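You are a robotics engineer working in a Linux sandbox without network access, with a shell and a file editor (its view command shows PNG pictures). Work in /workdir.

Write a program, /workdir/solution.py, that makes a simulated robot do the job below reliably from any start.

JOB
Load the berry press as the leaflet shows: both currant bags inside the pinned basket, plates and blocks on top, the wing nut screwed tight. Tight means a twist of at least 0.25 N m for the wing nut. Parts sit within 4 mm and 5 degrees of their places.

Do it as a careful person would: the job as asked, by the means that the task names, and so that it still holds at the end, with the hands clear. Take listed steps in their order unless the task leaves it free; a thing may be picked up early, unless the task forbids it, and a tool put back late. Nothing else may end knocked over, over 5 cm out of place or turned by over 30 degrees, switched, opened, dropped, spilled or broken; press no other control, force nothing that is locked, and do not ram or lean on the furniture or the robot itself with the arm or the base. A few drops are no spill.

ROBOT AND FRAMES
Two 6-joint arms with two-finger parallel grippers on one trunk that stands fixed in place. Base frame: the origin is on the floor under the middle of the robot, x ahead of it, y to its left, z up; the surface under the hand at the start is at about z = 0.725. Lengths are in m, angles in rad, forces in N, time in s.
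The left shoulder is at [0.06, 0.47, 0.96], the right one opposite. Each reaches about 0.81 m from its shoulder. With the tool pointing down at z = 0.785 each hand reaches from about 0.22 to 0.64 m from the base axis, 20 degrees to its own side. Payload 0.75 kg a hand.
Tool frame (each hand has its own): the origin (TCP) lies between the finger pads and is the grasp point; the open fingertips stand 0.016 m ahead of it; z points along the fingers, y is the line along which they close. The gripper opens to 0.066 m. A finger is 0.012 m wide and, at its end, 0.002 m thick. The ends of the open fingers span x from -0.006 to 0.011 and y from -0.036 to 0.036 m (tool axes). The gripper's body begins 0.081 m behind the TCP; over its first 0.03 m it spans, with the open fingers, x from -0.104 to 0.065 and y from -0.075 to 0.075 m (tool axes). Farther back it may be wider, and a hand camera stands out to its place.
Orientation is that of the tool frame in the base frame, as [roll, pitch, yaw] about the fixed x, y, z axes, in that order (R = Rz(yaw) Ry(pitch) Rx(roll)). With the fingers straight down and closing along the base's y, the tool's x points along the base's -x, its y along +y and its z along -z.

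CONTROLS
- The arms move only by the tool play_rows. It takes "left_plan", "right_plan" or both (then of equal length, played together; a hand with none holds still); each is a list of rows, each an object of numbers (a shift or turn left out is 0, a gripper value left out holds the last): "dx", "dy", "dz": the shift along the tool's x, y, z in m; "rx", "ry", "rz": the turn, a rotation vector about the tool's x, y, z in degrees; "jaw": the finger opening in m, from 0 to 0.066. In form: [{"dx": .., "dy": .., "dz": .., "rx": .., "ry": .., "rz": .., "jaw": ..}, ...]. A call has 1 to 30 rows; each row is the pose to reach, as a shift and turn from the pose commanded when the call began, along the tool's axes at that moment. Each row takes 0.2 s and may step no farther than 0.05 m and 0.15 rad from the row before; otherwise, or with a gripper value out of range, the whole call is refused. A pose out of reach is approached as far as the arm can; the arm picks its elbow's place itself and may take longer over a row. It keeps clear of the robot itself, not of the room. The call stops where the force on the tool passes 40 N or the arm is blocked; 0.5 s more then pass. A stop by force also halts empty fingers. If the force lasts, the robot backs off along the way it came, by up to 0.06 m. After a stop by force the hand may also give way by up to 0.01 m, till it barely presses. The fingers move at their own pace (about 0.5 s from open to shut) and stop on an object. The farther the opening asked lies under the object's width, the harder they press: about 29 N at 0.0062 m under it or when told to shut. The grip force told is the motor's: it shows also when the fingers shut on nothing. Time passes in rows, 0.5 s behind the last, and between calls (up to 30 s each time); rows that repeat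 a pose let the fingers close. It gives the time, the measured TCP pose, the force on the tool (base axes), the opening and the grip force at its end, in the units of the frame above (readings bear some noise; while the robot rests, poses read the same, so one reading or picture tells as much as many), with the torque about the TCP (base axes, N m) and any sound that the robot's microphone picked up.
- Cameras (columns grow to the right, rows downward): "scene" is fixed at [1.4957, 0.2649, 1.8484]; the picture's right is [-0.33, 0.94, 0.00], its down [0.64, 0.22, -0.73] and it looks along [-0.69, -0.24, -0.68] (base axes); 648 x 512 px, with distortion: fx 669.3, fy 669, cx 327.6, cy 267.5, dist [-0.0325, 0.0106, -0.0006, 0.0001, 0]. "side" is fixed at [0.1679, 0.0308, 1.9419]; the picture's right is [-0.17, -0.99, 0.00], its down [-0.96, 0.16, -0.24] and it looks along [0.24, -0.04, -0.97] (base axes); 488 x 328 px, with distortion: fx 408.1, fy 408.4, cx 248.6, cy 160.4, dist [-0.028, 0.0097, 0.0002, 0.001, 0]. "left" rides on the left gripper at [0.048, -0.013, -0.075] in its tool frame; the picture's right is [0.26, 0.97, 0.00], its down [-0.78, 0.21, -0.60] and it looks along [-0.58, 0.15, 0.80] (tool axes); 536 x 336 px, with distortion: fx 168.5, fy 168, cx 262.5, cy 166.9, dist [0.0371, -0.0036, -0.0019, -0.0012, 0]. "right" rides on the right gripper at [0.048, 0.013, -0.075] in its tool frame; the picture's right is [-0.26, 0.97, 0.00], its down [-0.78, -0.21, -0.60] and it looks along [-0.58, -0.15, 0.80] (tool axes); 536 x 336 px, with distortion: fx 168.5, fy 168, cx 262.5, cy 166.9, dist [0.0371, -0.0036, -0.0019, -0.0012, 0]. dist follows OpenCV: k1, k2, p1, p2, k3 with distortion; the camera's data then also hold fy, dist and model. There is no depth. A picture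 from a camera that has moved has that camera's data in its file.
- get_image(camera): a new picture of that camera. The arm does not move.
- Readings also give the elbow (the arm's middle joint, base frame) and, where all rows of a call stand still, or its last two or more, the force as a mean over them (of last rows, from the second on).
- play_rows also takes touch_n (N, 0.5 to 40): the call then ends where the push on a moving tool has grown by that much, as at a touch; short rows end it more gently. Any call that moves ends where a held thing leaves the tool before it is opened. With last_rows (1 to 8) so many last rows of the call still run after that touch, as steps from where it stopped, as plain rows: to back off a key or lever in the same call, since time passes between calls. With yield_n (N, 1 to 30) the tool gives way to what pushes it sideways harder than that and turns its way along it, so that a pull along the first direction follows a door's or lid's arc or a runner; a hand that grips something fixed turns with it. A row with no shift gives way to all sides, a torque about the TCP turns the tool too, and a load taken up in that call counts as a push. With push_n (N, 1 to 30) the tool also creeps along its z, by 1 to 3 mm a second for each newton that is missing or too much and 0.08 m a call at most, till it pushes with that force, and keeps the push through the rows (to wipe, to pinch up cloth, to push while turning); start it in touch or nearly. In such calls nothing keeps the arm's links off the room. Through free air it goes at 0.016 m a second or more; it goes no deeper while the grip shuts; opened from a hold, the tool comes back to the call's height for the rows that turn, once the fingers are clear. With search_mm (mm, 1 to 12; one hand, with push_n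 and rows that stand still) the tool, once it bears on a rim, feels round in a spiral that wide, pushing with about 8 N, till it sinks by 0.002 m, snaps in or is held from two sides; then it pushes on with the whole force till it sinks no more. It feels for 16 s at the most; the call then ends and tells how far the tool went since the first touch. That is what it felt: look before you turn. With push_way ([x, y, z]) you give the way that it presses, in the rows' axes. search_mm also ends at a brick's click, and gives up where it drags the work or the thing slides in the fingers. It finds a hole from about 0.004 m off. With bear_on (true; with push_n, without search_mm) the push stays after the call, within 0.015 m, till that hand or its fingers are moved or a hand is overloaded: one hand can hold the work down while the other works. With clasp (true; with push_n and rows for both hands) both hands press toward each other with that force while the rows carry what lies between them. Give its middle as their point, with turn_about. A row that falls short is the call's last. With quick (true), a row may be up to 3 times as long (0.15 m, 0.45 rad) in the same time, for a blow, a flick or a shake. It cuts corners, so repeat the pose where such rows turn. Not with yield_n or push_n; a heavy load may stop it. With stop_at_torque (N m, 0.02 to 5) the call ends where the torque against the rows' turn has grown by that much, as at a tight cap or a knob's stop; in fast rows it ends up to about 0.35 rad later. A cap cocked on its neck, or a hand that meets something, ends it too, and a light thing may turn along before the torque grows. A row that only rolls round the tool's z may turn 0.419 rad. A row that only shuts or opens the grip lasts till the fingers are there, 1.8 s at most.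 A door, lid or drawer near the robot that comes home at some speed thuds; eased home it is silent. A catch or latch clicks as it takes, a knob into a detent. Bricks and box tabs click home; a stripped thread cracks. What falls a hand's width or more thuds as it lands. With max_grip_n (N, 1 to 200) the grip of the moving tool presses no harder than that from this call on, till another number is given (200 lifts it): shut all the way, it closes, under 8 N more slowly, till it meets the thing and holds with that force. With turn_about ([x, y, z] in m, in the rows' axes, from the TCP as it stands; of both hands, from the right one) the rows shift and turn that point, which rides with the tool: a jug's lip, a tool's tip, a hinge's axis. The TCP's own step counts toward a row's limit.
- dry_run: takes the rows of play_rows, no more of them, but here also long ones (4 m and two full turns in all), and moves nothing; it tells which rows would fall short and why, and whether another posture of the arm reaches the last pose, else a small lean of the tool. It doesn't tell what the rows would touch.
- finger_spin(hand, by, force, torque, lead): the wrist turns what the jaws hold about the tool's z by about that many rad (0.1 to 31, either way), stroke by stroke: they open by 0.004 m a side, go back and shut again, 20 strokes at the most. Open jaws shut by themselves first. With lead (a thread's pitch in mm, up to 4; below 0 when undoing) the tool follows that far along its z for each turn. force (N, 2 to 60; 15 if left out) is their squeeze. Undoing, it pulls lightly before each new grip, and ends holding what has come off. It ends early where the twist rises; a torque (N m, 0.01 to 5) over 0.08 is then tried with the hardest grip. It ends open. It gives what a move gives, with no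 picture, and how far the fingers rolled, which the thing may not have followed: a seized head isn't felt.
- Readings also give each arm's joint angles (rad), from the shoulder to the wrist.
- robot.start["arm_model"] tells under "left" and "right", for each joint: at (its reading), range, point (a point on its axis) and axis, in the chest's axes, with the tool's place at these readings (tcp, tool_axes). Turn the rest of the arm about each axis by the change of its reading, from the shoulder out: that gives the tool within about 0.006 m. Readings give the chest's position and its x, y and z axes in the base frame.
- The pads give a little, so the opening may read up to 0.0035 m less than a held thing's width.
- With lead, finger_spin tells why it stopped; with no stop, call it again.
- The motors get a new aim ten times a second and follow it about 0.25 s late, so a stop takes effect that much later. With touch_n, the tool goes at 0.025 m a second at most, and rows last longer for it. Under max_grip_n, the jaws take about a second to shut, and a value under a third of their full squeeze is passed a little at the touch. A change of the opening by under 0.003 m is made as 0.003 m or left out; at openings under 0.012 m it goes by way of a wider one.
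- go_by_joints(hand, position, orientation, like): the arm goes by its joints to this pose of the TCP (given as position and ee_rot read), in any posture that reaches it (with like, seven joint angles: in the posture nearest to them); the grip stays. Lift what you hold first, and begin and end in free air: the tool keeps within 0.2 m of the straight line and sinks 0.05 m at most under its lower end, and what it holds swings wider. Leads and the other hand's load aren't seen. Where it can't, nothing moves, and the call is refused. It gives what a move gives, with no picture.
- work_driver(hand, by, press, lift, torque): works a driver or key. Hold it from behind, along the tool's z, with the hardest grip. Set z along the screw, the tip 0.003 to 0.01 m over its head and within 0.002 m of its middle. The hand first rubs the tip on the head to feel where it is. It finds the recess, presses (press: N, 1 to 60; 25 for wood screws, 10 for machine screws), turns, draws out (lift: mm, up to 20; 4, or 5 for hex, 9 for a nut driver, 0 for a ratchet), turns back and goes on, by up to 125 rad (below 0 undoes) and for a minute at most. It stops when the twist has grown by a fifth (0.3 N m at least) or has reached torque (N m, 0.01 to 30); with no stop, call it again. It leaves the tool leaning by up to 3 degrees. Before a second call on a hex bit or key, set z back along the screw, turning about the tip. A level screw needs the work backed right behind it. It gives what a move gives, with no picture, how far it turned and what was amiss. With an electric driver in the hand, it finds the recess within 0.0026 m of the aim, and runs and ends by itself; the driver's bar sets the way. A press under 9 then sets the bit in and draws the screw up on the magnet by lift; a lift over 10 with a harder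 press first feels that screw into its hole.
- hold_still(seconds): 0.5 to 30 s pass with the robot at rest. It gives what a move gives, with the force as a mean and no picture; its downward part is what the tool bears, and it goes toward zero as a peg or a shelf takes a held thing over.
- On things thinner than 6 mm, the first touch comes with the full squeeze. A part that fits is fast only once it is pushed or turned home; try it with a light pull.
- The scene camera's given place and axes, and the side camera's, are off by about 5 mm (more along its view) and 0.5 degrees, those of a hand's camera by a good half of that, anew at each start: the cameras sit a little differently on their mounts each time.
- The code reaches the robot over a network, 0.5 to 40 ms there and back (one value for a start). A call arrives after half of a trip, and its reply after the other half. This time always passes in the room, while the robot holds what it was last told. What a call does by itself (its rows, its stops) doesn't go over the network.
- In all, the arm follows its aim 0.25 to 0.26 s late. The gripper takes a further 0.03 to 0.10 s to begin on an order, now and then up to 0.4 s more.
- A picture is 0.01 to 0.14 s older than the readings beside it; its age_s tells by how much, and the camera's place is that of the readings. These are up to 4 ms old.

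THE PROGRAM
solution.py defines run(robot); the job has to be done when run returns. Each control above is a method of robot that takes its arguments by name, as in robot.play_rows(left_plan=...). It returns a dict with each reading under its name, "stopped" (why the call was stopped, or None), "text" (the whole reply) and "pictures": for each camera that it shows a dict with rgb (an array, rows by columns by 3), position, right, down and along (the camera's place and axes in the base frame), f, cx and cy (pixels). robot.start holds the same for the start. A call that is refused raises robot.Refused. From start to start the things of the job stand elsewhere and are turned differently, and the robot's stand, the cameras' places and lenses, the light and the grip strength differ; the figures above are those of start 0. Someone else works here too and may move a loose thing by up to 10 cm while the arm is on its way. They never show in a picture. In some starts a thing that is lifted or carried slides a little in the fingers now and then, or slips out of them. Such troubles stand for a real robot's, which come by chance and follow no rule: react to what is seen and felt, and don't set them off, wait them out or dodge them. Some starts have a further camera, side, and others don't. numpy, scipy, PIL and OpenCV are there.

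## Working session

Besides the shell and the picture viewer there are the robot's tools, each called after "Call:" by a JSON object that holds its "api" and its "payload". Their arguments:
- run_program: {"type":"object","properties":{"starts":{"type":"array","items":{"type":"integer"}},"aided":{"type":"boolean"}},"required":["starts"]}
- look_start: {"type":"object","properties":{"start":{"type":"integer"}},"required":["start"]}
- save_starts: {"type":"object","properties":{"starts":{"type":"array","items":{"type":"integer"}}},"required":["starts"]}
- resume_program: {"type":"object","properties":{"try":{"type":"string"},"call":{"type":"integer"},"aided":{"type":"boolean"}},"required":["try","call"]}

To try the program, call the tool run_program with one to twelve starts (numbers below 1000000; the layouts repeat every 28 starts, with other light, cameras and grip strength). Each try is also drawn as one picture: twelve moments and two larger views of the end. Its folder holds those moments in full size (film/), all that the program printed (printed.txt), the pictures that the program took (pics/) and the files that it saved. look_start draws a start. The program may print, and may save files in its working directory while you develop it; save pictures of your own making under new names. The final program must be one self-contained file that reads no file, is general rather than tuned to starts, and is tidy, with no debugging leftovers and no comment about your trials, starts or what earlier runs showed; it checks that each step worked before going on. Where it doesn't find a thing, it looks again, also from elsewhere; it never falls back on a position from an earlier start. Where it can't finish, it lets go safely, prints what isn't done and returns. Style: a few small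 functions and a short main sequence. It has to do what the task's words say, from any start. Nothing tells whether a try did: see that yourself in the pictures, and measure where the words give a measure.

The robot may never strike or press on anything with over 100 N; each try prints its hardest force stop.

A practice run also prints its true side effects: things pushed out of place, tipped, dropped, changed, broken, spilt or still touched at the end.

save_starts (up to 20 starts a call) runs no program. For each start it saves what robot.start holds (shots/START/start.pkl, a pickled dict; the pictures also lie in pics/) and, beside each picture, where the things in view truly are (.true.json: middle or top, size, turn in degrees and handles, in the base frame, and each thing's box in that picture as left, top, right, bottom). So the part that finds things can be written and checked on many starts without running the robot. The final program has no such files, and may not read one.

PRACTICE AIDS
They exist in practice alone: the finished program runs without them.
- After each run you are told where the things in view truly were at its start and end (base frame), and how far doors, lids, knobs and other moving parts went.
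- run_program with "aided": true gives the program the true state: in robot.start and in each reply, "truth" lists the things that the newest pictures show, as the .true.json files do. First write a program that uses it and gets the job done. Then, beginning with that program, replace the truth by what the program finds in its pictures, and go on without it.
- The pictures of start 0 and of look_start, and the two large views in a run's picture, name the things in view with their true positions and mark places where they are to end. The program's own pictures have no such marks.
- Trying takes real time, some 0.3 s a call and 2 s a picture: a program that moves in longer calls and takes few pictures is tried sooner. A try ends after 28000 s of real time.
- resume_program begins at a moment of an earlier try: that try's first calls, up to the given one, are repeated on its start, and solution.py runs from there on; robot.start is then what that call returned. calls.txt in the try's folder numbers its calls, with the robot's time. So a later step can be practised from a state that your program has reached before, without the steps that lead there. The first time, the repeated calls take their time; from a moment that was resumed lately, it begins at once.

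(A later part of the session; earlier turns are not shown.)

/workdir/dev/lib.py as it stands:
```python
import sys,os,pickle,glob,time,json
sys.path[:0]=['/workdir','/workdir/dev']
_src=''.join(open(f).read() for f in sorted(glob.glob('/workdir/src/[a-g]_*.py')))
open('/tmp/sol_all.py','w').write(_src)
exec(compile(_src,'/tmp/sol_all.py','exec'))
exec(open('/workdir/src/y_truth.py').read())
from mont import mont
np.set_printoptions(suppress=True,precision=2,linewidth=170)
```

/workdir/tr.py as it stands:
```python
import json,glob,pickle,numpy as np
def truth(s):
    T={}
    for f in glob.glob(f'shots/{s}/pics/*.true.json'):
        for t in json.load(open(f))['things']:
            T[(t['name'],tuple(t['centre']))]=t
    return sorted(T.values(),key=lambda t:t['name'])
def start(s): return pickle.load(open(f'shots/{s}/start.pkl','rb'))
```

```bash
cd /workdir; rm -rf runs/013_*; export OMP_NUM_THREADS=1; (python3 dev/t_det.py 0 runs/014_start{0,7,15} > /tmp/o1 2>&1 &  python3 dev/t_det.py 0 runs/014_start{21,26,17} > /tmp/o2 2>&1; wait); cat /tmp/o1 /tmp/o2
```

```text
    block [0.49 0.29] 0.53 near holder 2
    leaflet [0.81 0.01] 0.64 near black 216
runs/014_start0 missing ['holder'] press:-5,10,-1 black:-11,8,-1 green:-7,9,-1 bag:-19,6,0 bag:-9,14,1 plate:-23,5,0 plate:-16,6,0 block:-10,4,-2 block:49,536,35 nut:-3,8,-1 pin:-9,10,-1 pin:0,12,-9 27s
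    leaflet [ 0.7  -0.06] 0.7 near leaflet 41
    holder [0.32 0.37] 0.54 near holder 44
    block [ 0.31 -0.18] 0.71 near block 46
    bag [ 0.51 -0.28] 0.6 near bag 42
runs/014_start7 missing ['black', 'green', 'bag', 'pin'] press:-9,13,-0 leaflet:-21,5,0 bag:-21,8,-3 holder:-17,4,0 plate:-22,6,0 plate:-15,14,-1 block:-18,4,0 block:-17,3,-1 nut:-16,4,2 pin:-26,1,1 22s
    leaflet [ 0.86 -0.12] 0.67 near press 282
    bag [ 0.53 -0.34] 0.51 near bag 60
runs/014_start15 missing ['pin'] press:-3,9,-1 black:-8,11,-1 green:-5,13,0 bag:-12,3,-2 bag:-15,9,-2 holder:-7,14,-0 plate:-25,2,-1 plate:-16,8,-2 block:-23,3,0 block:-10,5,-2 nut:-9,13,0 pin:-8,17,-2 29s
press true [0.56 0.59 0.62] false []
leaflet true [] false [0.64 0.67 0.7 ]
black true [0.46 0.47] false [0.07 0.09 0.28 0.3 ]
green true [0.37 0.38 0.45 0.47] false [0.06 0.06 0.09]
bag true [0.44 0.45 0.53 0.6  0.63] false [0.21 0.28 0.51 0.6 ]
holder true [0.14 0.71] false [0.21 0.22 0.26 0.54]
plate true [0.54 0.54 0.57 0.59 0.66 0.68] false [0.24 0.27 0.28 0.44]
block true [0.6  0.68 0.69 0.75] false [0.35 0.37 0.53 0.71]
nut true [0.6  0.6  0.63] false [0.2  0.2  0.22 0.28]
pin true [0.46 0.52 0.63 0.64] false [0.19 0.19 0.22 0.23]
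    black [0.44 0.2 ] 0.41 near green 9
runs/014_start21 missing ['green', 'pin'] press:10,-2,-1 leaflet:-1,-13,-0 black:164,-24,-92 bag:-4,-10,-2 bag:0,-6,0 holder:9,-5,-0 plate:-2,-6,-2 plate:1,-6,-2 block:-2,-10,-1 block:5,-3,-1 nut:10,-7,0 pin:7,-12,-2 22s
    leaflet [ 0.82 -0.03] 0.59 near bag 191
runs/014_start26 missing ['pin'] press:-7,3,0 black:-8,-3,-0 green:-10,-2,-0 bag:-11,2,-0 bag:-13,-4,0 holder:-10,-6,-0 plate:-17,-5,-1 plate:-13,-6,-1 block:-16,-5,1 block:-4,2,-0 nut:-14,-3,-1 pin:-9,-4,-1 24s
runs/014_start17 missing ['pin'] press:3,5,0 leaflet:-9,5,-1 black:-6,-3,-0 green:-9,-8,1 bag:-5,6,-5 bag:-0,9,-0 holder:-6,-9,-0 plate:-16,11,-1 plate:-6,16,-1 block:1,6,1 block:-1,15,-1 nut:-6,-6,0 pin:-4,-8,-1 20s
press true [0.52 0.53 0.53] false [0.08 0.3 ]
leaflet true [0.39 0.48] false [0.59]
black true [0.48 0.52] false [0.04 0.06 0.41]
green true [0.44 0.47] false [0.04 0.06 0.34]
bag true [0.   0.   0.48 0.54 0.56 0.58 0.63 0.68] false [0.21 0.23 0.24 0.26]
holder true [0.   0.   0.67 0.69 0.77] false [0.13 0.15 0.2 ]
plate true [0.5  0.55 0.55 0.61 0.62 0.66] false [0.22 0.27 0.32 0.41]
block true [0.52 0.55 0.62 0.66 0.74 0.74] false [0.38 0.39 0.41 0.42]
nut true [0.61 0.64 0.66] false [0.1  0.17 0.18]
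pin true [0.49 0.55 0.68] false [0.22 0.26 0.29 0.3 ]
```

```bash
cd /workdir; ls; ls src dev; wc -l src/*.py; cat src/a_geom.py src/b_shapes.py
```

```text
dev
explib.py
lg.py
mont.py
pics
runs
shots
solution.py
src
start0
top.py
tr.py
v
dev:
ba.py
ba_finger.py
cols.py
err.py
init_views.py
inst.pkl
lay.py
lib.py
models0.py
params.json
plot.py
show.py
t1.py
t2.py
t3.py
t_det.py
views.pkl
vis0.py

src:
a_geom.py
b_shapes.py
c_vision.py
d_world.py
e_arm.py
f_plan.py
t_ctl.py
t_survey.py
y_truth.py
   72 src/a_geom.py
  121 src/b_shapes.py
  255 src/c_vision.py
  248 src/d_world.py
  136 src/e_arm.py
  111 src/f_plan.py
   19 src/t_ctl.py
   10 src/t_survey.py
   17 src/y_truth.py
  989 total
"""Loads the berry press: bags, basket halves, pins, plates, blocks, wing nut.

The hand cameras fit edge models of the parts, which also corrects the arms' readings.
Each part is then carried to its place under visual control, and checked there.
"""
from copy import copy

import cv2
import numpy as np
from numpy.linalg import inv, norm
from scipy.spatial.transform import Rotation

TABLE = 0.725
MM = 0.001
DEG = np.pi / 180
DOWN = np.diag([-1.0, 1.0, -1.0, 1.0])
OPEN = 0.066


class Trouble(Exception):
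    """A step did not work out."""


# ---------------------------------------------------------------- poses

def pose(position=(0, 0, 0), rotation=None):
    T = np.eye(4)
    T[:3, 3] = position
    if rotation is not None:
        T[:3, :3] = rotation
    return T


def rot(vector):
    return cv2.Rodrigues(np.array(vector, float))[0]


def shift(x=0.0, y=0.0, z=0.0):
    return pose((x, y, z))


def turn(x=0.0, y=0.0, z=0.0):
    return pose(rotation=rot((x, y, z)))


def flat(x, y, yaw, z=TABLE):
    return shift(x, y, z) @ turn(z=yaw)


def heading(T):
    return np.arctan2(T[1, 0], T[0, 0])


def apply(T, points):
    return points @ np.swapaxes(T[..., :3, :3], -1, -2) + T[..., None, :3, 3]


def nudge(T, step):
    """Shifts poses by step[:3] and turns them about their origin by step[3:], in base axes."""
    T = T.copy()
    T[..., :3, :3] = rot(step[3:]) @ T[..., :3, :3]
    T[..., :3, 3] += step[:3]
    return T


def gap(A, B):
    """The nudge that takes B to A."""
    return np.r_[A[:3, 3] - B[:3, 3], Rotation.from_matrix(A[:3, :3] @ B[:3, :3].T).as_rotvec()]


def spread(length, angle):
    return np.r_[np.broadcast_to(length, 3) * MM, np.broadcast_to(angle, 3) * DEG]


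# ---------------------------------------------------------------- shapes (mm, as lists of quads)

# Colours of faces that look up, with the table as 1.
COLOURS = dict(table=(1, 1, 1), red=(1.25, .52, .5), steel=(1.4, 1.35, 1.35), wood=(1.5, 1.17, .8),
               dark=(.9, .66, .55), oak=(1.27, .94, .65), brass=(1.5, 1.12, .55), black=(.5, .48, .49),
               green=(.72, 1.15, .8), bag=(1.4, .98, 1.12), paper=(1.65, 1.6, 1.55), finger=(.4, .38, .36),
               hole=(.1, .1, .1))
MATERIALS = list(COLOURS)


def loft(rings, closed=True):
    rings = np.array(rings, float)
    ahead = np.roll(rings, -1, 1)
    quads = np.stack([rings[:-1], ahead[:-1], ahead[1:], rings[1:]], 2)
    return (quads if closed else quads[:, :-1]).reshape(-1, 4, 3)


def lathe(profile, count=16, arc=None):
    a = np.linspace(*arc, count) if arc else np.linspace(0, 2 * np.pi, count, endpoint=False)
    return loft([np.c_[r * np.cos(a), r * np.sin(a), z + 0 * a] for r, z in profile], not arc)


def tube(inner, outer, bottom, top, *rest):
    return lathe([(inner, bottom), (outer, bottom), (outer, top), (inner, top), (inner, bottom)], *rest)


def segment(radius, chord, levels):
    """A D-shaped prism; levels are (scale, height) pairs."""
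    edge = np.arcsin(chord / radius)
    a = np.linspace(edge, np.pi - edge, 25)
    outline = radius * np.c_[np.cos(a), np.sin(a)]
    middle = outline.mean(0)
    levels = [(0, levels[0][1]), *levels, (0, levels[-1][1])]
    return loft([np.c_[middle + (outline - middle) * scale, z + 0 * a] for scale, z in levels])


def box(x0, x1, y0, y1, z0, z1):
    low, high = [np.array([(x0, y0, z), (x1, y0, z), (x1, y1, z), (x0, y1, z)]) for z in (z0, z1)]
    return np.concatenate([loft([low, high]), [low[::-1], high]])


def around(quads, degrees):
    return np.concatenate([quads @ rot((0, 0, a * DEG)).T for a in degrees])


class Mesh:
    """Coloured quads, with their edges and a cloud of surface points."""

    def __init__(self, **parts):
        self.quads = np.concatenate([q for quads in parts.values() for q in quads]) * MM
        self.material = np.concatenate([[MATERIALS.index(m)] * len(q) for m in parts for q in parts[m]])
        q = self.quads
        normal = np.cross(q[:, 2] - q[:, 0], q[:, 3] - q[:, 1])
        self.normal = normal / (norm(normal, axis=1)[:, None] + 1e-15)
        corners, edges = np.round(q * 1e5 + .01).astype(int), {}
        for face in np.flatnonzero(norm(normal, axis=1) > 1e-12):
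            for k in range(4):
                a, b = sorted([tuple(corners[face, k]), tuple(corners[face, (k + 1) % 4])])
                if a != b:
                    edges.setdefault((self.material[face], a, b), [face, k, face])[2] = face
        face, k, other = np.array(list(edges.values())).T
        fold = np.where(face == other, 0, (self.normal[face] * self.normal[other]).sum(1))
        keep = fold < .9999
        self.faces, self.crease = np.c_[face, other][keep], fold[keep] < .8
        self.tails, self.heads = q[face, k][keep], q[face, (k + 1) % 4][keep]
        self.cloud = self.cover(q)
        self.middle = self.cover(q[self.material == self.material[0]]).mean(0)
        self.radius = norm(self.cloud - self.middle, axis=1).max()

    @staticmethod
    def cover(quads, spacing=4 * MM):
        points = []
        for a, b, c, d in quads:
            s = np.linspace(0, 1, 2 + int(max(norm(b - a), norm(c - d)) / spacing))[:, None, None]
            t = np.linspace(0, 1, 2 + int(max(norm(d - a), norm(c - b)) / spacing))[:, None]
            points.append(((a + (b - a) * s) * (1 - t) + (d + (c - d) * s) * t).reshape(-1, 3))
        points = np.concatenate(points)
        return points[np.unique(np.round(points / spacing), axis=0, return_index=True)[1]]


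def basket_half(colour, eye):
    boards = [around(box(57, 63.2, -5.55, 5.55, 0, 100), np.linspace(13.9, 166.1, 11)),
              box(48.2, 64.9, 2, 6.2, 0, 99.9), box(-64.9, -48.2, 2, 6.2, 0, 99.9)]
    bands = [tube(63.7, 65.3, z, z + 13, 25, (.03, np.pi - .03)) for z in (12, eye)]
    eyes = around(tube(3.8, 8.5, eye + .3, eye + 12) + [77, 0, 0], (0, 180))
    return Mesh(wood=boards, **{colour: bands + [eyes]})


# Sections of a finger along the tool's z: z, x from, x to, thickness.
FINGER = np.array([(-68, -8, 24, 18.5), (-57.3, -18, 35.5, 18.5), (-53.2, -19.2, 32.4, 18.5),
                   (-39, -15.6, 20.5, 22.2), (-15, -9.6, 15.7, 12.1), (16, -1.7, 8.7, 1.2)])


def finger(side):
    rings = [[(a, .24 + (16 - z) * .043, z), (b, .24 + (16 - z) * .043, z), (b, .24 + t, z), (a, .24 + t, z)]
             for z, a, b, t in [*FINGER, (16, 3, 3, 0)]]
    return Mesh(finger=[(loft(rings) * [1, side, 1])[:, ::side]])


FINGERS = {side: finger(side) for side in (1, -1)}
SHAPES = dict(
    press=Mesh(red=[lathe([(0, 28.3), (98.2, 28.3), (99.6, 47.8), (96.3, 47.8), (94, 33.6), (0, 33.6)], 60),
                    around(box(67.5, 75, -6.9, 6.9, 33.6, 42.7), range(30, 360, 60)),
                    box(-44.3, 44.3, -6.7, 6.7, 33.6, 41.6), box(-66.9, 66.9, -1.2, 1.2, 33.6, 40.1),
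                    tube(0, 5.7, 97, 119) @ rot((np.pi / 2, 0, 0)).T + [0, 0, 33]],
               steel=[tube(0, 5.7, 33.6, 175)]),
    black=basket_half("black", 72),
    green=basket_half("green", 86),
    bag=Mesh(bag=[segment(54, 9, [(.92, 0), (.99, 7.7), (.968, 57.7), (.953, 65.9), (.948, 67.9)])]),
    plate=Mesh(wood=[segment(55.2, 7.3, [(1, 0), (1, 11.3)]), box(-37.8, 37.8, 22, 35.7, 11.3, 27.6),
                     *[box(a, b, 22, 35.7, 27.6, 33.4) for a, b in ((-37.8, -33.1), (-8.8, 8.8), (33.1, 37.8))]]),
    holder=Mesh(oak=[box(-45, 45, -25, 25, 0, 34)]),
    block=Mesh(dark=[box(-11, 11, -40, 40, 0, 23.8)]),
    nut=Mesh(black=[lathe([(0, 0), (27.1, 0), (27.1, 6.2), (16.8, 11), (14.8, 37.5), (13.4, 39.3), (6.2, 39.3)], 32),
                    around(box(13.4, 44.5, -4.1, 4.1, 21.3, 35.6), (0, 180))],
             hole=[lathe([(6.2, 39.3), (6.2, 5), (0, 5)])]),
    pin=Mesh(brass=[lathe([(0, 40.3), (7.8, 40.3), (7.8, 60.2), (5.9, 62), (0, 62)])],
             steel=[lathe([(0, 0), (1, 0), (3, 8.9), (3, 40.3)], 12)]),
    leaflet=Mesh(paper=[box(-2, 2, -210, 210, 0, 325) @ rot((0, 35 * DEG, 0)).T]))
```

```bash
cd /workdir; cat src/c_vision.py
```

```text
# ---------------------------------------------------------------- pictures

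def tint(rgb):
    """Brightness and two colour axes, on which shade counts for little."""
    return np.log(np.asarray(rgb, "f4") + .08) @ np.float32([[.2, .9, .5], [.2, -.9, .5], [.2, 0, -1]])


def painted(colour, up):
    return tint(colour * (.62 + .38 * np.clip(up, -.4, 1))[..., None])


def pick(image, uv):
    """Interpolated pixel values at an array of picture positions."""
    where = uv.reshape(len(uv), -1, 2).astype("f4")
    return cv2.remap(image, where, None, cv2.INTER_LINEAR, borderMode=cv2.BORDER_REPLICATE).reshape(*uv.shape[:-1], -1)


def lookup(image, uv):
    """The pixel values nearest to a list of picture positions."""
    u, v = np.rint(uv).clip(0, np.array(image.shape[::-1]) - 1).astype(int).T
    return image[v, u]


def table_grid(cell, height=0.0):
    x, y = np.meshgrid(np.arange(.17, .88, cell), np.arange(-.66, .66, cell), indexing="ij")
    return np.stack([x, y, 0 * x + TABLE + height], -1)


class View:
    """An undistorted picture, scaled to the table's grey. T is the camera's pose."""

    def __init__(self, picture, grey):
        self.K = np.array([[picture["f"], 0, picture["cx"]], [0, picture["fy"], picture["cy"]], [0, 0, 1]])
        axes = np.c_[picture["right"], picture["down"], picture["along"]]
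        self.T = pose(picture["position"], Rotation.from_matrix(axes).as_matrix())
        rgb, inside = [cv2.undistort(image, self.K, np.array(picture["dist"]))
                       for image in (picture["rgb"], np.full(picture["rgb"].shape[:2], 255, "u1"))]
        self.valid = cv2.erode((inside > 254).astype("u1"), np.ones((5, 5)), borderValue=0) > 0
        uv = self.project(table_grid(.01)[8:42, 15:-15].reshape(-1, 3))
        uv = uv[((uv > 15) & (uv < [rgb.shape[1] - 15, .45 * rgb.shape[0]])).all(1)].astype(int)
        table = rgb[uv[:, 1], uv[:, 0]].astype("f4")
        table = table[(np.ptp(table, axis=1) < .2 * table.mean(1)) & (table.mean(1) > .4 * grey.mean())]
        self.grey = np.median(table, 0) if len(table) > 60 else grey
        self.rgb = cv2.GaussianBlur(rgb / self.grey, (0, 0), .7)
        self.tint = tint(self.rgb)
        self.soft = cv2.GaussianBlur(self.tint, (0, 0), 2)

    def pixels(self, points):
        """Picture positions of points in the camera's frame."""
        return points[..., :2] / np.maximum(points[..., 2:], 1e-4) * self.K[[0, 1], [0, 1]] + self.K[:2, 2]

    def project(self, points):
        return self.pixels(apply(inv(self.T), points))

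    def raster(self, quads):
        """For each pixel the nearest quad's number (from 1) and its inverse depth."""
        height, width = self.valid.shape
        uv = self.pixels(quads)
        normal = np.cross(quads[:, 2] - quads[:, 0], quads[:, 3] - quads[:, 1])
        offset = (normal * quads[:, 0]).sum(1)

        def spans(start, end, limit):
            start, end = np.ceil([start, end]).clip(0, limit).astype(int)
            count = np.maximum(end - start, 0)
            return count, np.arange(count.sum()) - np.repeat(np.cumsum(count) - count - start, count)

        facing = (offset < 0) & (quads[..., 2].min(1) > .004)
        count, y = spans(uv[..., 1].min(1), uv[..., 1].max(1) * facing, height)
        face = np.repeat(np.arange(len(quads)), count)
        a, b = uv[face], np.roll(uv[face], -1, 1)
        t = (y[:, None] - a[..., 1]) / (b[..., 1] - a[..., 1] + 1e-9)
        cut, hit = a[..., 0] + t * (b[..., 0] - a[..., 0]), (t >= 0) & (t <= 1)
        count, x = spans(np.where(hit, cut, 1e9).min(1), np.where(hit, cut, -1).max(1), width)
        plane = normal[face] / offset[face, None] @ inv(self.K)
        near = np.repeat(plane[:, 0], count) * x + np.repeat(plane[:, 1] * y + plane[:, 2], count)
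        buffer = np.zeros(height * width, np.int64)
        np.maximum.at(buffer, np.repeat(y * width, count) + x,
                      (near * 1e6).astype(np.int64) << 16 | np.repeat(face + 1, count))
        buffer = buffer.reshape(height, width)
        return buffer & 0xffff, (buffer >> 16).astype("f4") * 1e-6

    def window(self, centre, radius):
        """The part of the view round a point of the room."""
        part = copy(self)
        size = int(radius * self.K[0, 0] * 1.5 / max(apply(inv(self.T), centre[None])[0, 2], .03)) + 12
        u, v = self.project(centre[None])[0].clip(0, self.valid.shape[::-1]).astype(int)
        left, top = max(u - size, 0), max(v - size, 0)
        for layer in ("valid", "rgb", "tint", "soft"):
            setattr(part, layer, getattr(self, layer)[top:v + size, left:u + size].copy())
        part.valid[[0, -1]] = part.valid[:, [0, -1]] = False
        part.K = self.K - [[0, 0, left], [0, 0, top], [0, 0, 0]]
        return part


class Render:
    """What a view should show of bodies, given as (mesh, pose) pairs."""

    def __init__(self, view, bodies):
        self.view, self.bodies = view, bodies
        self.face, self.near = view.raster(np.concatenate([apply(inv(view.T) @ T, m.quads) for m, T in bodies]))
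        material = np.concatenate([[0]] + [m.material for m, _ in bodies])
        up = np.concatenate([[1]] + [m.normal @ T[2, :3] for m, T in bodies])
        self.colour = painted(np.array(list(COLOURS.values()))[material], up)
        self.body = np.repeat(np.arange(-1, len(bodies)), [1] + [len(m.quads) for m, _ in bodies])
        fingers = (material == MATERIALS.index("finger"))[self.face].astype("u1")
        self.free = view.valid & (cv2.dilate(fingers, np.ones((9, 9))) == 0)
        self.far = cv2.erode(self.near, np.ones((3, 3)))

    def edges(self, index, spacing=4):
        """Points on a body's visible edges, with their normals and the expected step in tint."""
        view, (mesh, T) = self.view, self.bodies[index]
        M = inv(view.T) @ T
        front = (((inv(M)[:3, 3] - mesh.quads[:, 0]) * mesh.normal).sum(1) > 0)[mesh.faces]
        a, b = apply(M, mesh.tails), apply(M, mesh.heads)
        shown = np.flatnonzero(((front[:, 0] != front[:, 1]) | mesh.crease & front[:, 0])
                               & (a[:, 2] > .01) & (b[:, 2] > .01))
        run = view.pixels(b[shown]) - view.pixels(a[shown])
        length = norm(run, axis=1).clip(1e-6, 600)
        ends = np.r_[0, np.cumsum(length)]
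        along = np.arange(spacing / 2, ends[-1], spacing)
        k = np.searchsorted(ends, along) - 1
        t, edge = ((along - ends[k]) / length[k])[:, None], shown[k]
        points = mesh.tails[edge] + t * (mesh.heads - mesh.tails)[edge]
        local = apply(M, points)
        uv, normal = view.pixels(local), run[k][:, ::-1] * [1, -1] / norm(run[k], axis=1)[:, None].clip(1e-6)
        step = self.colour[lookup(self.face, uv + 1.3 * normal)] - self.colour[lookup(self.face, uv - 1.3 * normal)]
        free = view.valid if mesh in FINGERS.values() else self.free
        ok = lookup(free, uv) & (lookup(self.far, uv) * (local[:, 2] - .0015) < 1) & (norm(step, axis=1) > .08)
        return Edges(view, points[ok], uv[ok], normal[ok], step[ok])

    def shown(self, index):
        """The share of a body that lies in the picture and is not hidden by others."""
        mesh, T = self.bodies[index]
        uv = self.view.project(apply(T, mesh.cloud[::3]))
        return (lookup(self.free, uv) & np.isin(self.body[lookup(self.face, uv)], (-1, index))).mean()

    def likeness(self, index):
        """How well the picture's colours agree with a body's, from 0 to 1."""
        mask = (self.body[self.face] == index) & self.free
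        miss = self.view.tint[mask] - self.colour[self.face[mask]]
        return np.exp(-(miss ** 2).sum(1) / .12).sum() / (mask.sum() + 1)

    def search(self, indices, scatter, pivot, tries=400):
        """The nudge of these bodies about a pivot that best lays their outlines on the picture's."""
        view, edges = self.view, [self.edges(k) for k in indices]
        if sum(len(e.uv) for e in edges) < LEAST_EDGES:
            return np.zeros(6)
        points = np.concatenate([apply(self.bodies[k][1], e.points) for k, e in zip(indices, edges)])
        uv, across = np.concatenate([e.uv for e in edges]), 3 * np.concatenate([e.normal for e in edges])
        drawn = cv2.GaussianBlur(self.colour[self.face], (0, 0), 2)
        step = pick(drawn, uv + across) - pick(drawn, uv - across)
        weight = (step ** 2).sum(1) + 1e-6
        random = np.random.default_rng(0)
        k = random.choice(len(points), min(tries // 3, 200), p=weight / weight.sum())
        points, across, step, weight = points[k] - pivot, across[k], step[k], weight[k]
        best, free = np.zeros((1, 6)), self.free.astype("f4")
        for scale in (1, .4, .2, .1):
            z = np.r_[best, best[random.integers(len(best), size=tries)] + scale * random.normal(size=(tries, 6))]
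            turns = Rotation.from_rotvec(z[:, 3:] * scatter[3:]).as_matrix()
            uv = view.project(points @ turns.transpose(0, 2, 1) + (z[:, :3] * scatter[:3] + pivot)[:, None])
            seen, found = pick(free, uv)[..., 0], pick(view.soft, uv + across) - pick(view.soft, uv - across)
            match = (2 * (found * step).sum(2) / ((found ** 2).sum(2) + weight)).clip(0) ** 2
            score = (match * seen + .15 * (1 - seen)).mean(1) - .002 * (z ** 2).sum(1)
            best = z[np.argsort(-score)[:int(2 + 25 * scale)]]
        return best[0] * scatter


class Edges:
    """Model edge points, and the edges of the picture that lie across them."""

    def __init__(self, view, points, uv, normal, step):
        self.view, self.points, self.uv, self.normal, self.step = view, points, uv, normal, step

    def scan(self, reach):
        offsets = np.arange(-reach - 2, reach + 3.)
        line = self.uv[:, None] + offsets[:, None] * self.normal[:, None]
        aside = 1.3 * self.normal[:, None, ::-1] * [1, -1]

        def slope(image):
            profile = (pick(image, line) + pick(image, line + aside) + pick(image, line - aside)) / 3
            return profile[:, 2:] - profile[:, :-2]

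        size, g = norm(self.step, axis=1)[:, None], slope(self.view.tint)
        r = ((g * self.step[:, None]).sum(2) / size).clip(0) ** 2 / (norm(g, axis=2) + 1e-3)
        peak = r[:, 1:-1]
        self.strength = ((peak >= r[:, :-2]) & (peak > r[:, 2:])) * peak ** 2 / (peak ** 2 + (.3 * size) ** 2 + .0009)
        g = slope(self.view.rgb)
        a, b, c = [(part * g[:, 1:-1]).sum(2) for part in (g[:, :-2], g[:, 1:-1], g[:, 2:])]
        self.offsets = offsets[2:-2] + (.5 * (c - a) / (2 * b - a - c).clip(1e-6)).clip(-1, 1)
        return self

    def pull(self, T, blur):
        """For the body at T: normal equations for nudging it onto the picture's edges, and the share that fits."""
        view, world = self.view, apply(T, self.points)
        local = apply(inv(view.T), world)
        now = ((view.pixels(local) - self.uv) * self.normal).sum(1)
        weights = self.strength * np.exp(-.5 * ((self.offsets - now[:, None]) / blur) ** 2)
        total = weights.sum(1)
        miss, trust = (weights * self.offsets).sum(1) / (total + 1e-9) - now, total / (total + .15)
        g = self.normal * view.K[[0, 1], [0, 1]] / local[:, 2:]
        g = np.c_[g, -(g * local[:, :2]).sum(1) / local[:, 2]] @ view.T[:3, :3].T
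        J = np.c_[g, np.cross(world - T[:3, 3], g)]
        # Errors along one outline are alike, so many points tell little more than some dozens.
        weighted = J.T * trust / (blur ** 2 * (3 + trust.sum() / 25))
        return weighted @ J, weighted @ miss, trust.mean()


# Rounds of edge fitting: how many pixels to scan, and the blurs to use in turn.
ROUNDS = ((8, (4, 4, 3, 2, 2)), (5, (2, 2, 1.5, 1.5)), (3, (1.2, 1.2, 1, 1)))
LEAST_EDGES = 12


def lever(point, pivot):
    """Turns a nudge about a pivot into the same nudge about another point."""
    A = np.eye(6)
    A[:3, 3:] = np.cross(point - pivot, np.eye(3))
    return A


def fit(view, mesh, start, scatter, others):
    """Fits one body among others to the view. Gives its pose and how good the fit is."""
    T, prior, share = start, np.diag(1 / scatter ** 2), 0
    for reach, blurs in ROUNDS:
        render = Render(view, [(mesh, T)] + others)
        edges = render.edges(0, 3)
        if len(edges.uv) < LEAST_EDGES:
            return T, 0
        edges.scan(reach)
        for blur in blurs:
            H, b, share = edges.pull(T, blur)
            T = nudge(T, np.linalg.solve(H + prior, b - prior @ gap(T, start)))
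    return T, share * render.likeness(0) ** .5


def finger_bodies(tool, width):
    return [(mesh, tool @ shift(y=side * width / 2)) for side, mesh in FINGERS.items()]


def camera_mount(view, read, width):
    """The camera's pose in the tool frame, from the fingers' outlines."""
    view.T = given = inv(read) @ view.T
    bodies, prior = finger_bodies(np.eye(4), width), np.diag(1 / spread(2.5, .25) ** 2)
    for reach, blurs in ((14, (7, 7, 5, 5, 3.5, 3.5)), *ROUNDS):
        render = Render(view, bodies)
        edges = [render.edges(k).scan(reach) for k in (0, 1)]
        for blur in blurs:
            H, b = prior, -prior @ gap(view.T, given)
            for edge, (_, T) in zip(edges, bodies):
                A = -lever(T[:3, 3], view.T[:3, 3])
                part = edge.pull(T, blur)
                H, b = H + A.T @ part[0] @ A, b + A.T @ part[1]
            view.T = nudge(view.T, np.linalg.solve(H, b))
    return view.T
```

```bash
cd /workdir; cat src/d_world.py
```

```text
# ---------------------------------------------------------------- where things are

COUNTS = dict(press=1, leaflet=1, black=1, green=1, bag=2, holder=1, plate=2, block=2, nut=1, pin=2)
ON_TABLE = spread((20, 20, .3), (.2, .2, 15))
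GOOD_FIT = dict(press=.42, leaflet=.35, black=.4, green=.4, bag=.45, holder=.5, plate=.45, block=.5, nut=.45, pin=.4)
# Changes of pose that leave a thing looking much the same, to be tried in stages.
STAVES = [[turn(z=k * 15.2 * DEG) for k in range(-2, 3)]]
LOOKALIKES = dict(press=[[turn(z=a * DEG) for a in angles] for angles in (range(0, 180, 12), range(0, 360, 60))],
                  black=STAVES, green=STAVES, pin=[[np.eye(4), shift(z=.102) @ turn(x=np.pi)]])


def resting(kind):
    """The ways in which a thing may rest on the table, with its middle over the origin."""
    mesh = SHAPES[kind]
    poses = []
    for tipped in dict(pin=[turn(x=90 * DEG)]).get(kind, [np.eye(4)]):
        T = tipped @ pose(-mesh.middle)
        poses.append(shift(z=-apply(T, mesh.cloud)[:, 2].min()) @ T)
    return poses


class Thing:
    def __init__(self, kind, slot):
        self.kind, self.mesh, self.slot = kind, SHAPES[kind], slot
        self.T = None
        self.fit, self.clear = None, False
        self.loose = kind != "leaflet"

    @property
    def middle(self):
        return apply(self.T, self.mesh.middle[None])[0]


class World:
    """The poses of all things and the errors of the arms' readings, in one Kalman filter."""

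    def __init__(self, robot, arms):
        self.robot, self.arms = robot, arms
        kinds = [kind for kind, count in COUNTS.items() for _ in range(count)]
        slots = [slice(6 * k, 6 * k + 6) for k in range(len(arms) + len(kinds))]
        self.things = [Thing(kind, slot) for kind, slot in zip(kinds, slots[len(arms):])]
        self.P = np.diag(np.tile(spread(3, 3.5) ** 2, len(slots)))
        for arm, slot in zip(arms, slots):
            arm.slot, arm.seen = slot, arm.read

    def known(self, *kinds):
        return [t for t in self.things if t.T is not None and (not kinds or t.kind in kinds)]

    def missing(self):
        return [t for t in self.things if t.T is None]

    def loosen(self, node, T, scatter, frame=None):
        """Adds doubt about a pose: scatter holds in the axes and about the origin of frame."""
        frame = pose(T[:3, 3]) if frame is None else frame
        L = lever(T[:3, 3], frame[:3, 3]) @ np.kron(np.eye(2), frame[:3, :3]) * scatter
        self.P[node.slot, node.slot] += L @ L.T

    def put(self, thing, T, scatter, frame=None):
        thing.T = T
        self.P[thing.slot] = self.P[:, thing.slot] = 0
        self.loosen(thing, T, scatter, frame)

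    def bodies(self, arm, things):
        return [(t.mesh, t.T) for t in things] + finger_bodies(arm.true, arm.width)

    def predict(self, arm):
        """Takes the arm's way since its last picture into account."""
        way = gap(arm.read, arm.seen)
        far = min(norm(way[:3]) / .25 + norm(way[3:]) / 1.5, 1.5)
        self.loosen(arm, arm.read, spread(.3 + 1.5 * far, .15 + far))
        if arm.load:
            A = np.eye(len(self.P))
            A[arm.load.slot, arm.load.slot] = np.kron(np.eye(2), rot(way[3:]))
            self.P = A @ self.P @ A.T
            arm.load.T = arm.true @ arm.in_hand
            self.loosen(arm.load, arm.load.T, spread((1, .3, 1), (.7, 2, .7)) * (.3 + far), arm.true)
        for thing in self.known():
            self.loosen(thing, thing.T, spread((.3, .3, .03), (.03, .03, .3)))
        arm.seen = arm.read
        return far

    def correct(self, arm, view, things, step):
        arm.error = gap(nudge(arm.true, step[arm.slot]), arm.read)
        view.T = arm.true @ arm.mount
        if arm.load:
            arm.load.T = arm.true @ arm.in_hand
        for thing in things:
            thing.T = nudge(thing.T, step[thing.slot])
        if arm.load:
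            arm.in_hand = inv(arm.true) @ arm.load.T

    def update(self, arm, view, coarse=False):
        """Lays the known things' edges on the picture, and notes how well each one fits."""
        things, prior = self.known(), inv(self.P)
        view.T = arm.true @ arm.mount
        total = np.zeros(len(prior))
        if coarse:
            render, doubt = Render(view, self.bodies(arm, things)), np.sqrt(np.diag(self.P))
            fixed = [k for k, t in enumerate(things) if t is not arm.load]
            total[arm.slot] = -render.search(fixed, doubt[arm.slot].clip(spread(3, .7), 1), arm.true[:3, 3], 700)
            if arm.load:
                step = render.search([things.index(arm.load)], spread(2, 3), arm.true[:3, 3])
                total[arm.load.slot] = lever(arm.load.T[:3, 3], arm.true[:3, 3]) @ step
            self.correct(arm, view, things, total)
        for reach, blurs in ROUNDS:
            render = Render(view, self.bodies(arm, things))
            edges = {t: render.edges(k) for k, t in enumerate(things)}
            edges = {t: e.scan(reach) for t, e in edges.items() if len(e.uv) >= LEAST_EDGES}
            for blur in blurs:
                H, b, shares = prior.copy(), -prior @ total, {}
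                for thing, edge in edges.items():
                    A = np.zeros((6, len(b)))
                    A[:, thing.slot] = np.eye(6)
                    if thing is not arm.load:
                        A[:, arm.slot] = -lever(thing.T[:3, 3], arm.true[:3, 3])
                    part, pull, shares[thing] = edge.pull(thing.T, blur)
                    H += A.T @ part @ A
                    b += A.T @ pull
                step = np.linalg.solve(H, b)
                total += step
                self.correct(arm, view, things, step)
        self.P = inv(H)
        for k, thing in enumerate(things):
            thing.fit = shares[thing] * render.likeness(k) ** .5 if thing in shares else None
            thing.clear = thing in shares and render.shown(k) > .7 and near(view, thing.middle)

    def look(self, arm):
        """Takes a picture, brings everything up to date with it, and looks anew for what does not fit."""
        view = arm.picture()
        self.update(arm, view, coarse=self.predict(arm) > .25)
        for thing in self.known():
            if thing.clear and thing.loose and thing is not arm.load and thing.fit < .85 * GOOD_FIT[thing.kind]:
                self.recheck(arm, view, thing)
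        self.discover(arm, view)
        return view

    def recheck(self, arm, view, thing):
        """Fits a thing anew near its place. Where that fails, its place is unknown again."""
        before, spot, thing.T = thing.T, thing.middle, None
        guesses = [before] + matches(view, self.unexplained(arm, view)[0], thing.kind, spot)
        T, score = self.identify(arm, view, thing.kind, guesses)
        if score > GOOD_FIT[thing.kind]:
            self.put(thing, settled(thing.kind, T), ON_TABLE)
            self.update(arm, view)
        elif thing.fit > .5 * GOOD_FIT[thing.kind]:
            thing.T = before

    def identify(self, arm, view, kind, guesses):
        """The best fit of a thing of this kind, starting from some guesses of its pose."""
        mesh, others = SHAPES[kind], self.bodies(arm, self.known())
        lean = np.sqrt(np.diag(self.P)[arm.slot][3:5].max()) / DEG

        def attempt(start):
            part = view.window(apply(start, mesh.middle[None])[0], mesh.radius)
            T, score = fit(part, mesh, start, spread((10, 10, 1 + 2 * lean), (lean, lean, 12)), others)
            return T, score * (Render(part, [(mesh, T)] + others).shown(0) > (.15 if kind == "leaflet" else .7))

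        T, score = max(map(attempt, guesses), key=lambda found: found[1], default=(None, 0))
        for changes in LOOKALIKES.get(kind, ()) if score > .15 else ():
            T, score = max((attempt(T @ change) for change in changes), key=lambda found: found[1])
        return T, score

    def unexplained(self, arm, view):
        """The tint, against the table's, of what no known thing covers; and what the fingers leave free."""
        render = Render(view, self.bodies(arm, self.known()))
        mask = render.free & (cv2.dilate((render.face > 0).astype("u1"), np.ones((3, 3))) == 0)
        return (view.tint - tint((1, 1, 1))) * mask[..., None], render.free

    def candidates(self, arm, view, kind):
        """Groups of poses at which the view may show a thing of this kind that is not known yet."""
        if kind == "leaflet":
            bodies = self.bodies(arm, self.known())
            behind = [flat(p.T[0, 3] + .2, p.T[1, 3], 0) for p in self.known("press")]
            return [[nudge(T, Render(view, [(SHAPES[kind], T)] + bodies).search(
                [0], spread((40, 60, 0), (0, 0, 7)), T[:3, 3], 1000))] for T in behind if near(view, T[:3, 3])]
        contrast, free = self.unexplained(arm, view)
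        return (matches(view, contrast, kind, spot) for spot in spots(view, contrast, free, kind))

    def discover(self, arm, view):
        """Searches a view for the things whose place is not known."""
        for kind in COUNTS:
            wanted = [t for t in self.missing() if t.kind == kind]
            for guesses in self.candidates(arm, view, kind) if wanted else ():
                T, score = self.identify(arm, view, kind, guesses)
                self.trace(kind, T, score)
                if score < GOOD_FIT[kind] or any(
                        norm((apply(T, SHAPES[kind].middle[None])[0] - t.middle)[:2]) < .02 for t in self.known()):
                    continue
                self.put(wanted.pop(), settled(kind, T), ON_TABLE)
                self.update(arm, view)
                if not wanted:
                    break


def near(view, point):
    """Whether the view looks down on a point steeply enough to tell what lies there."""
    way = point - view.T[:3, 3]
    return norm(way[:2]) < -way[2]


def spots(view, contrast, free, kind):
    """Places, with table round them, whose colour suggests a thing of this kind."""
    mesh, cell = SHAPES[kind], .005
    grid = table_grid(cell, apply(resting(kind)[0], mesh.middle[None])[0, 2])
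    colour, plain = np.array(COLOURS[MATERIALS[mesh.material[0]]]), (contrast ** 2).sum(2)
    miss = [((contrast + tint((1, 1, 1)) - painted(colour, np.array(up))) ** 2).sum(2) for up in (0, 1)]
    alike = (np.minimum(*miss) < np.minimum(plain, .1)).astype("f4")
    blur = min(.3 * mesh.radius, .03) / cell
    blobs = cv2.GaussianBlur(pick(alike, view.project(grid))[..., 0], (0, 0), blur)
    peaks = (blobs == cv2.dilate(blobs, np.ones((2 * int(2 * blur) + 1,) * 2))) & (blobs > .15)
    a, found = np.arange(0, 360, 15) * DEG, []
    for spot in grid[peaks][np.argsort(-blobs[peaks])]:
        ring = view.project(spot + min(mesh.radius + .01, .12) * np.c_[np.cos(a), np.sin(a), 0 * a])
        shown = lookup(free, ring)
        if near(view, spot) and shown.mean() > .6 and (lookup(plain, ring)[shown] < .1).mean() > (.5 * (kind != "press")):
            found.append(spot)
    return found[:3]


def matches(view, contrast, kind, spot):
    """The three poses of a thing near a spot whose colours best explain the picture."""
    mesh, found = SHAPES[kind], []
    part = view.window(spot, mesh.radius)
    left, top = (view.K - part.K)[:2, 2].round().astype(int)
    seen = contrast[top:, left:][:part.valid.shape[0], :part.valid.shape[1]]
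    slack = int(min(seen.shape[:2]) * .2) + 1
    seen = cv2.copyMakeBorder(seen, *[slack] * 4, cv2.BORDER_CONSTANT, value=0)
    for rest in resting(kind):
        for yaw in np.arange(0, dict(press=15, block=180, holder=180, nut=180).get(kind, 360), 15) * DEG:
            T = flat(*spot[:2], yaw) @ rest
            render = Render(part, [(mesh, T)])
            drawn = (render.colour - render.colour[0])[render.face]
            _, best, _, where = cv2.minMaxLoc(2 * cv2.matchTemplate(seen, drawn, cv2.TM_CCORR) - (drawn ** 2).sum())
            ray = part.T[:3, :3] @ inv(part.K) @ np.r_[part.project(spot[None])[0] + where - slack, 1]
            found.append((best, pose(part.T[:3, 3] + ray * (spot[2] - part.T[2, 3]) / ray[2] - spot) @ T))
    return [T for best, T in sorted(found, key=lambda match: -match[0])[:3] if best > 0]


def settled(kind, T):
    """The pose of rest on the table that is nearest to T."""
    middle = apply(T, SHAPES[kind].middle[None])[0]
    poses = []
    for rest in resting(kind):
        R = T[:3, :3] @ rest[:3, :3].T
        poses.append(flat(*middle[:2], np.arctan2(R[1, 0] - R[0, 1], R[0, 0] + R[1, 1])) @ rest)
    return min(poses, key=lambda P: norm(gap(P, T)[3:]))
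```

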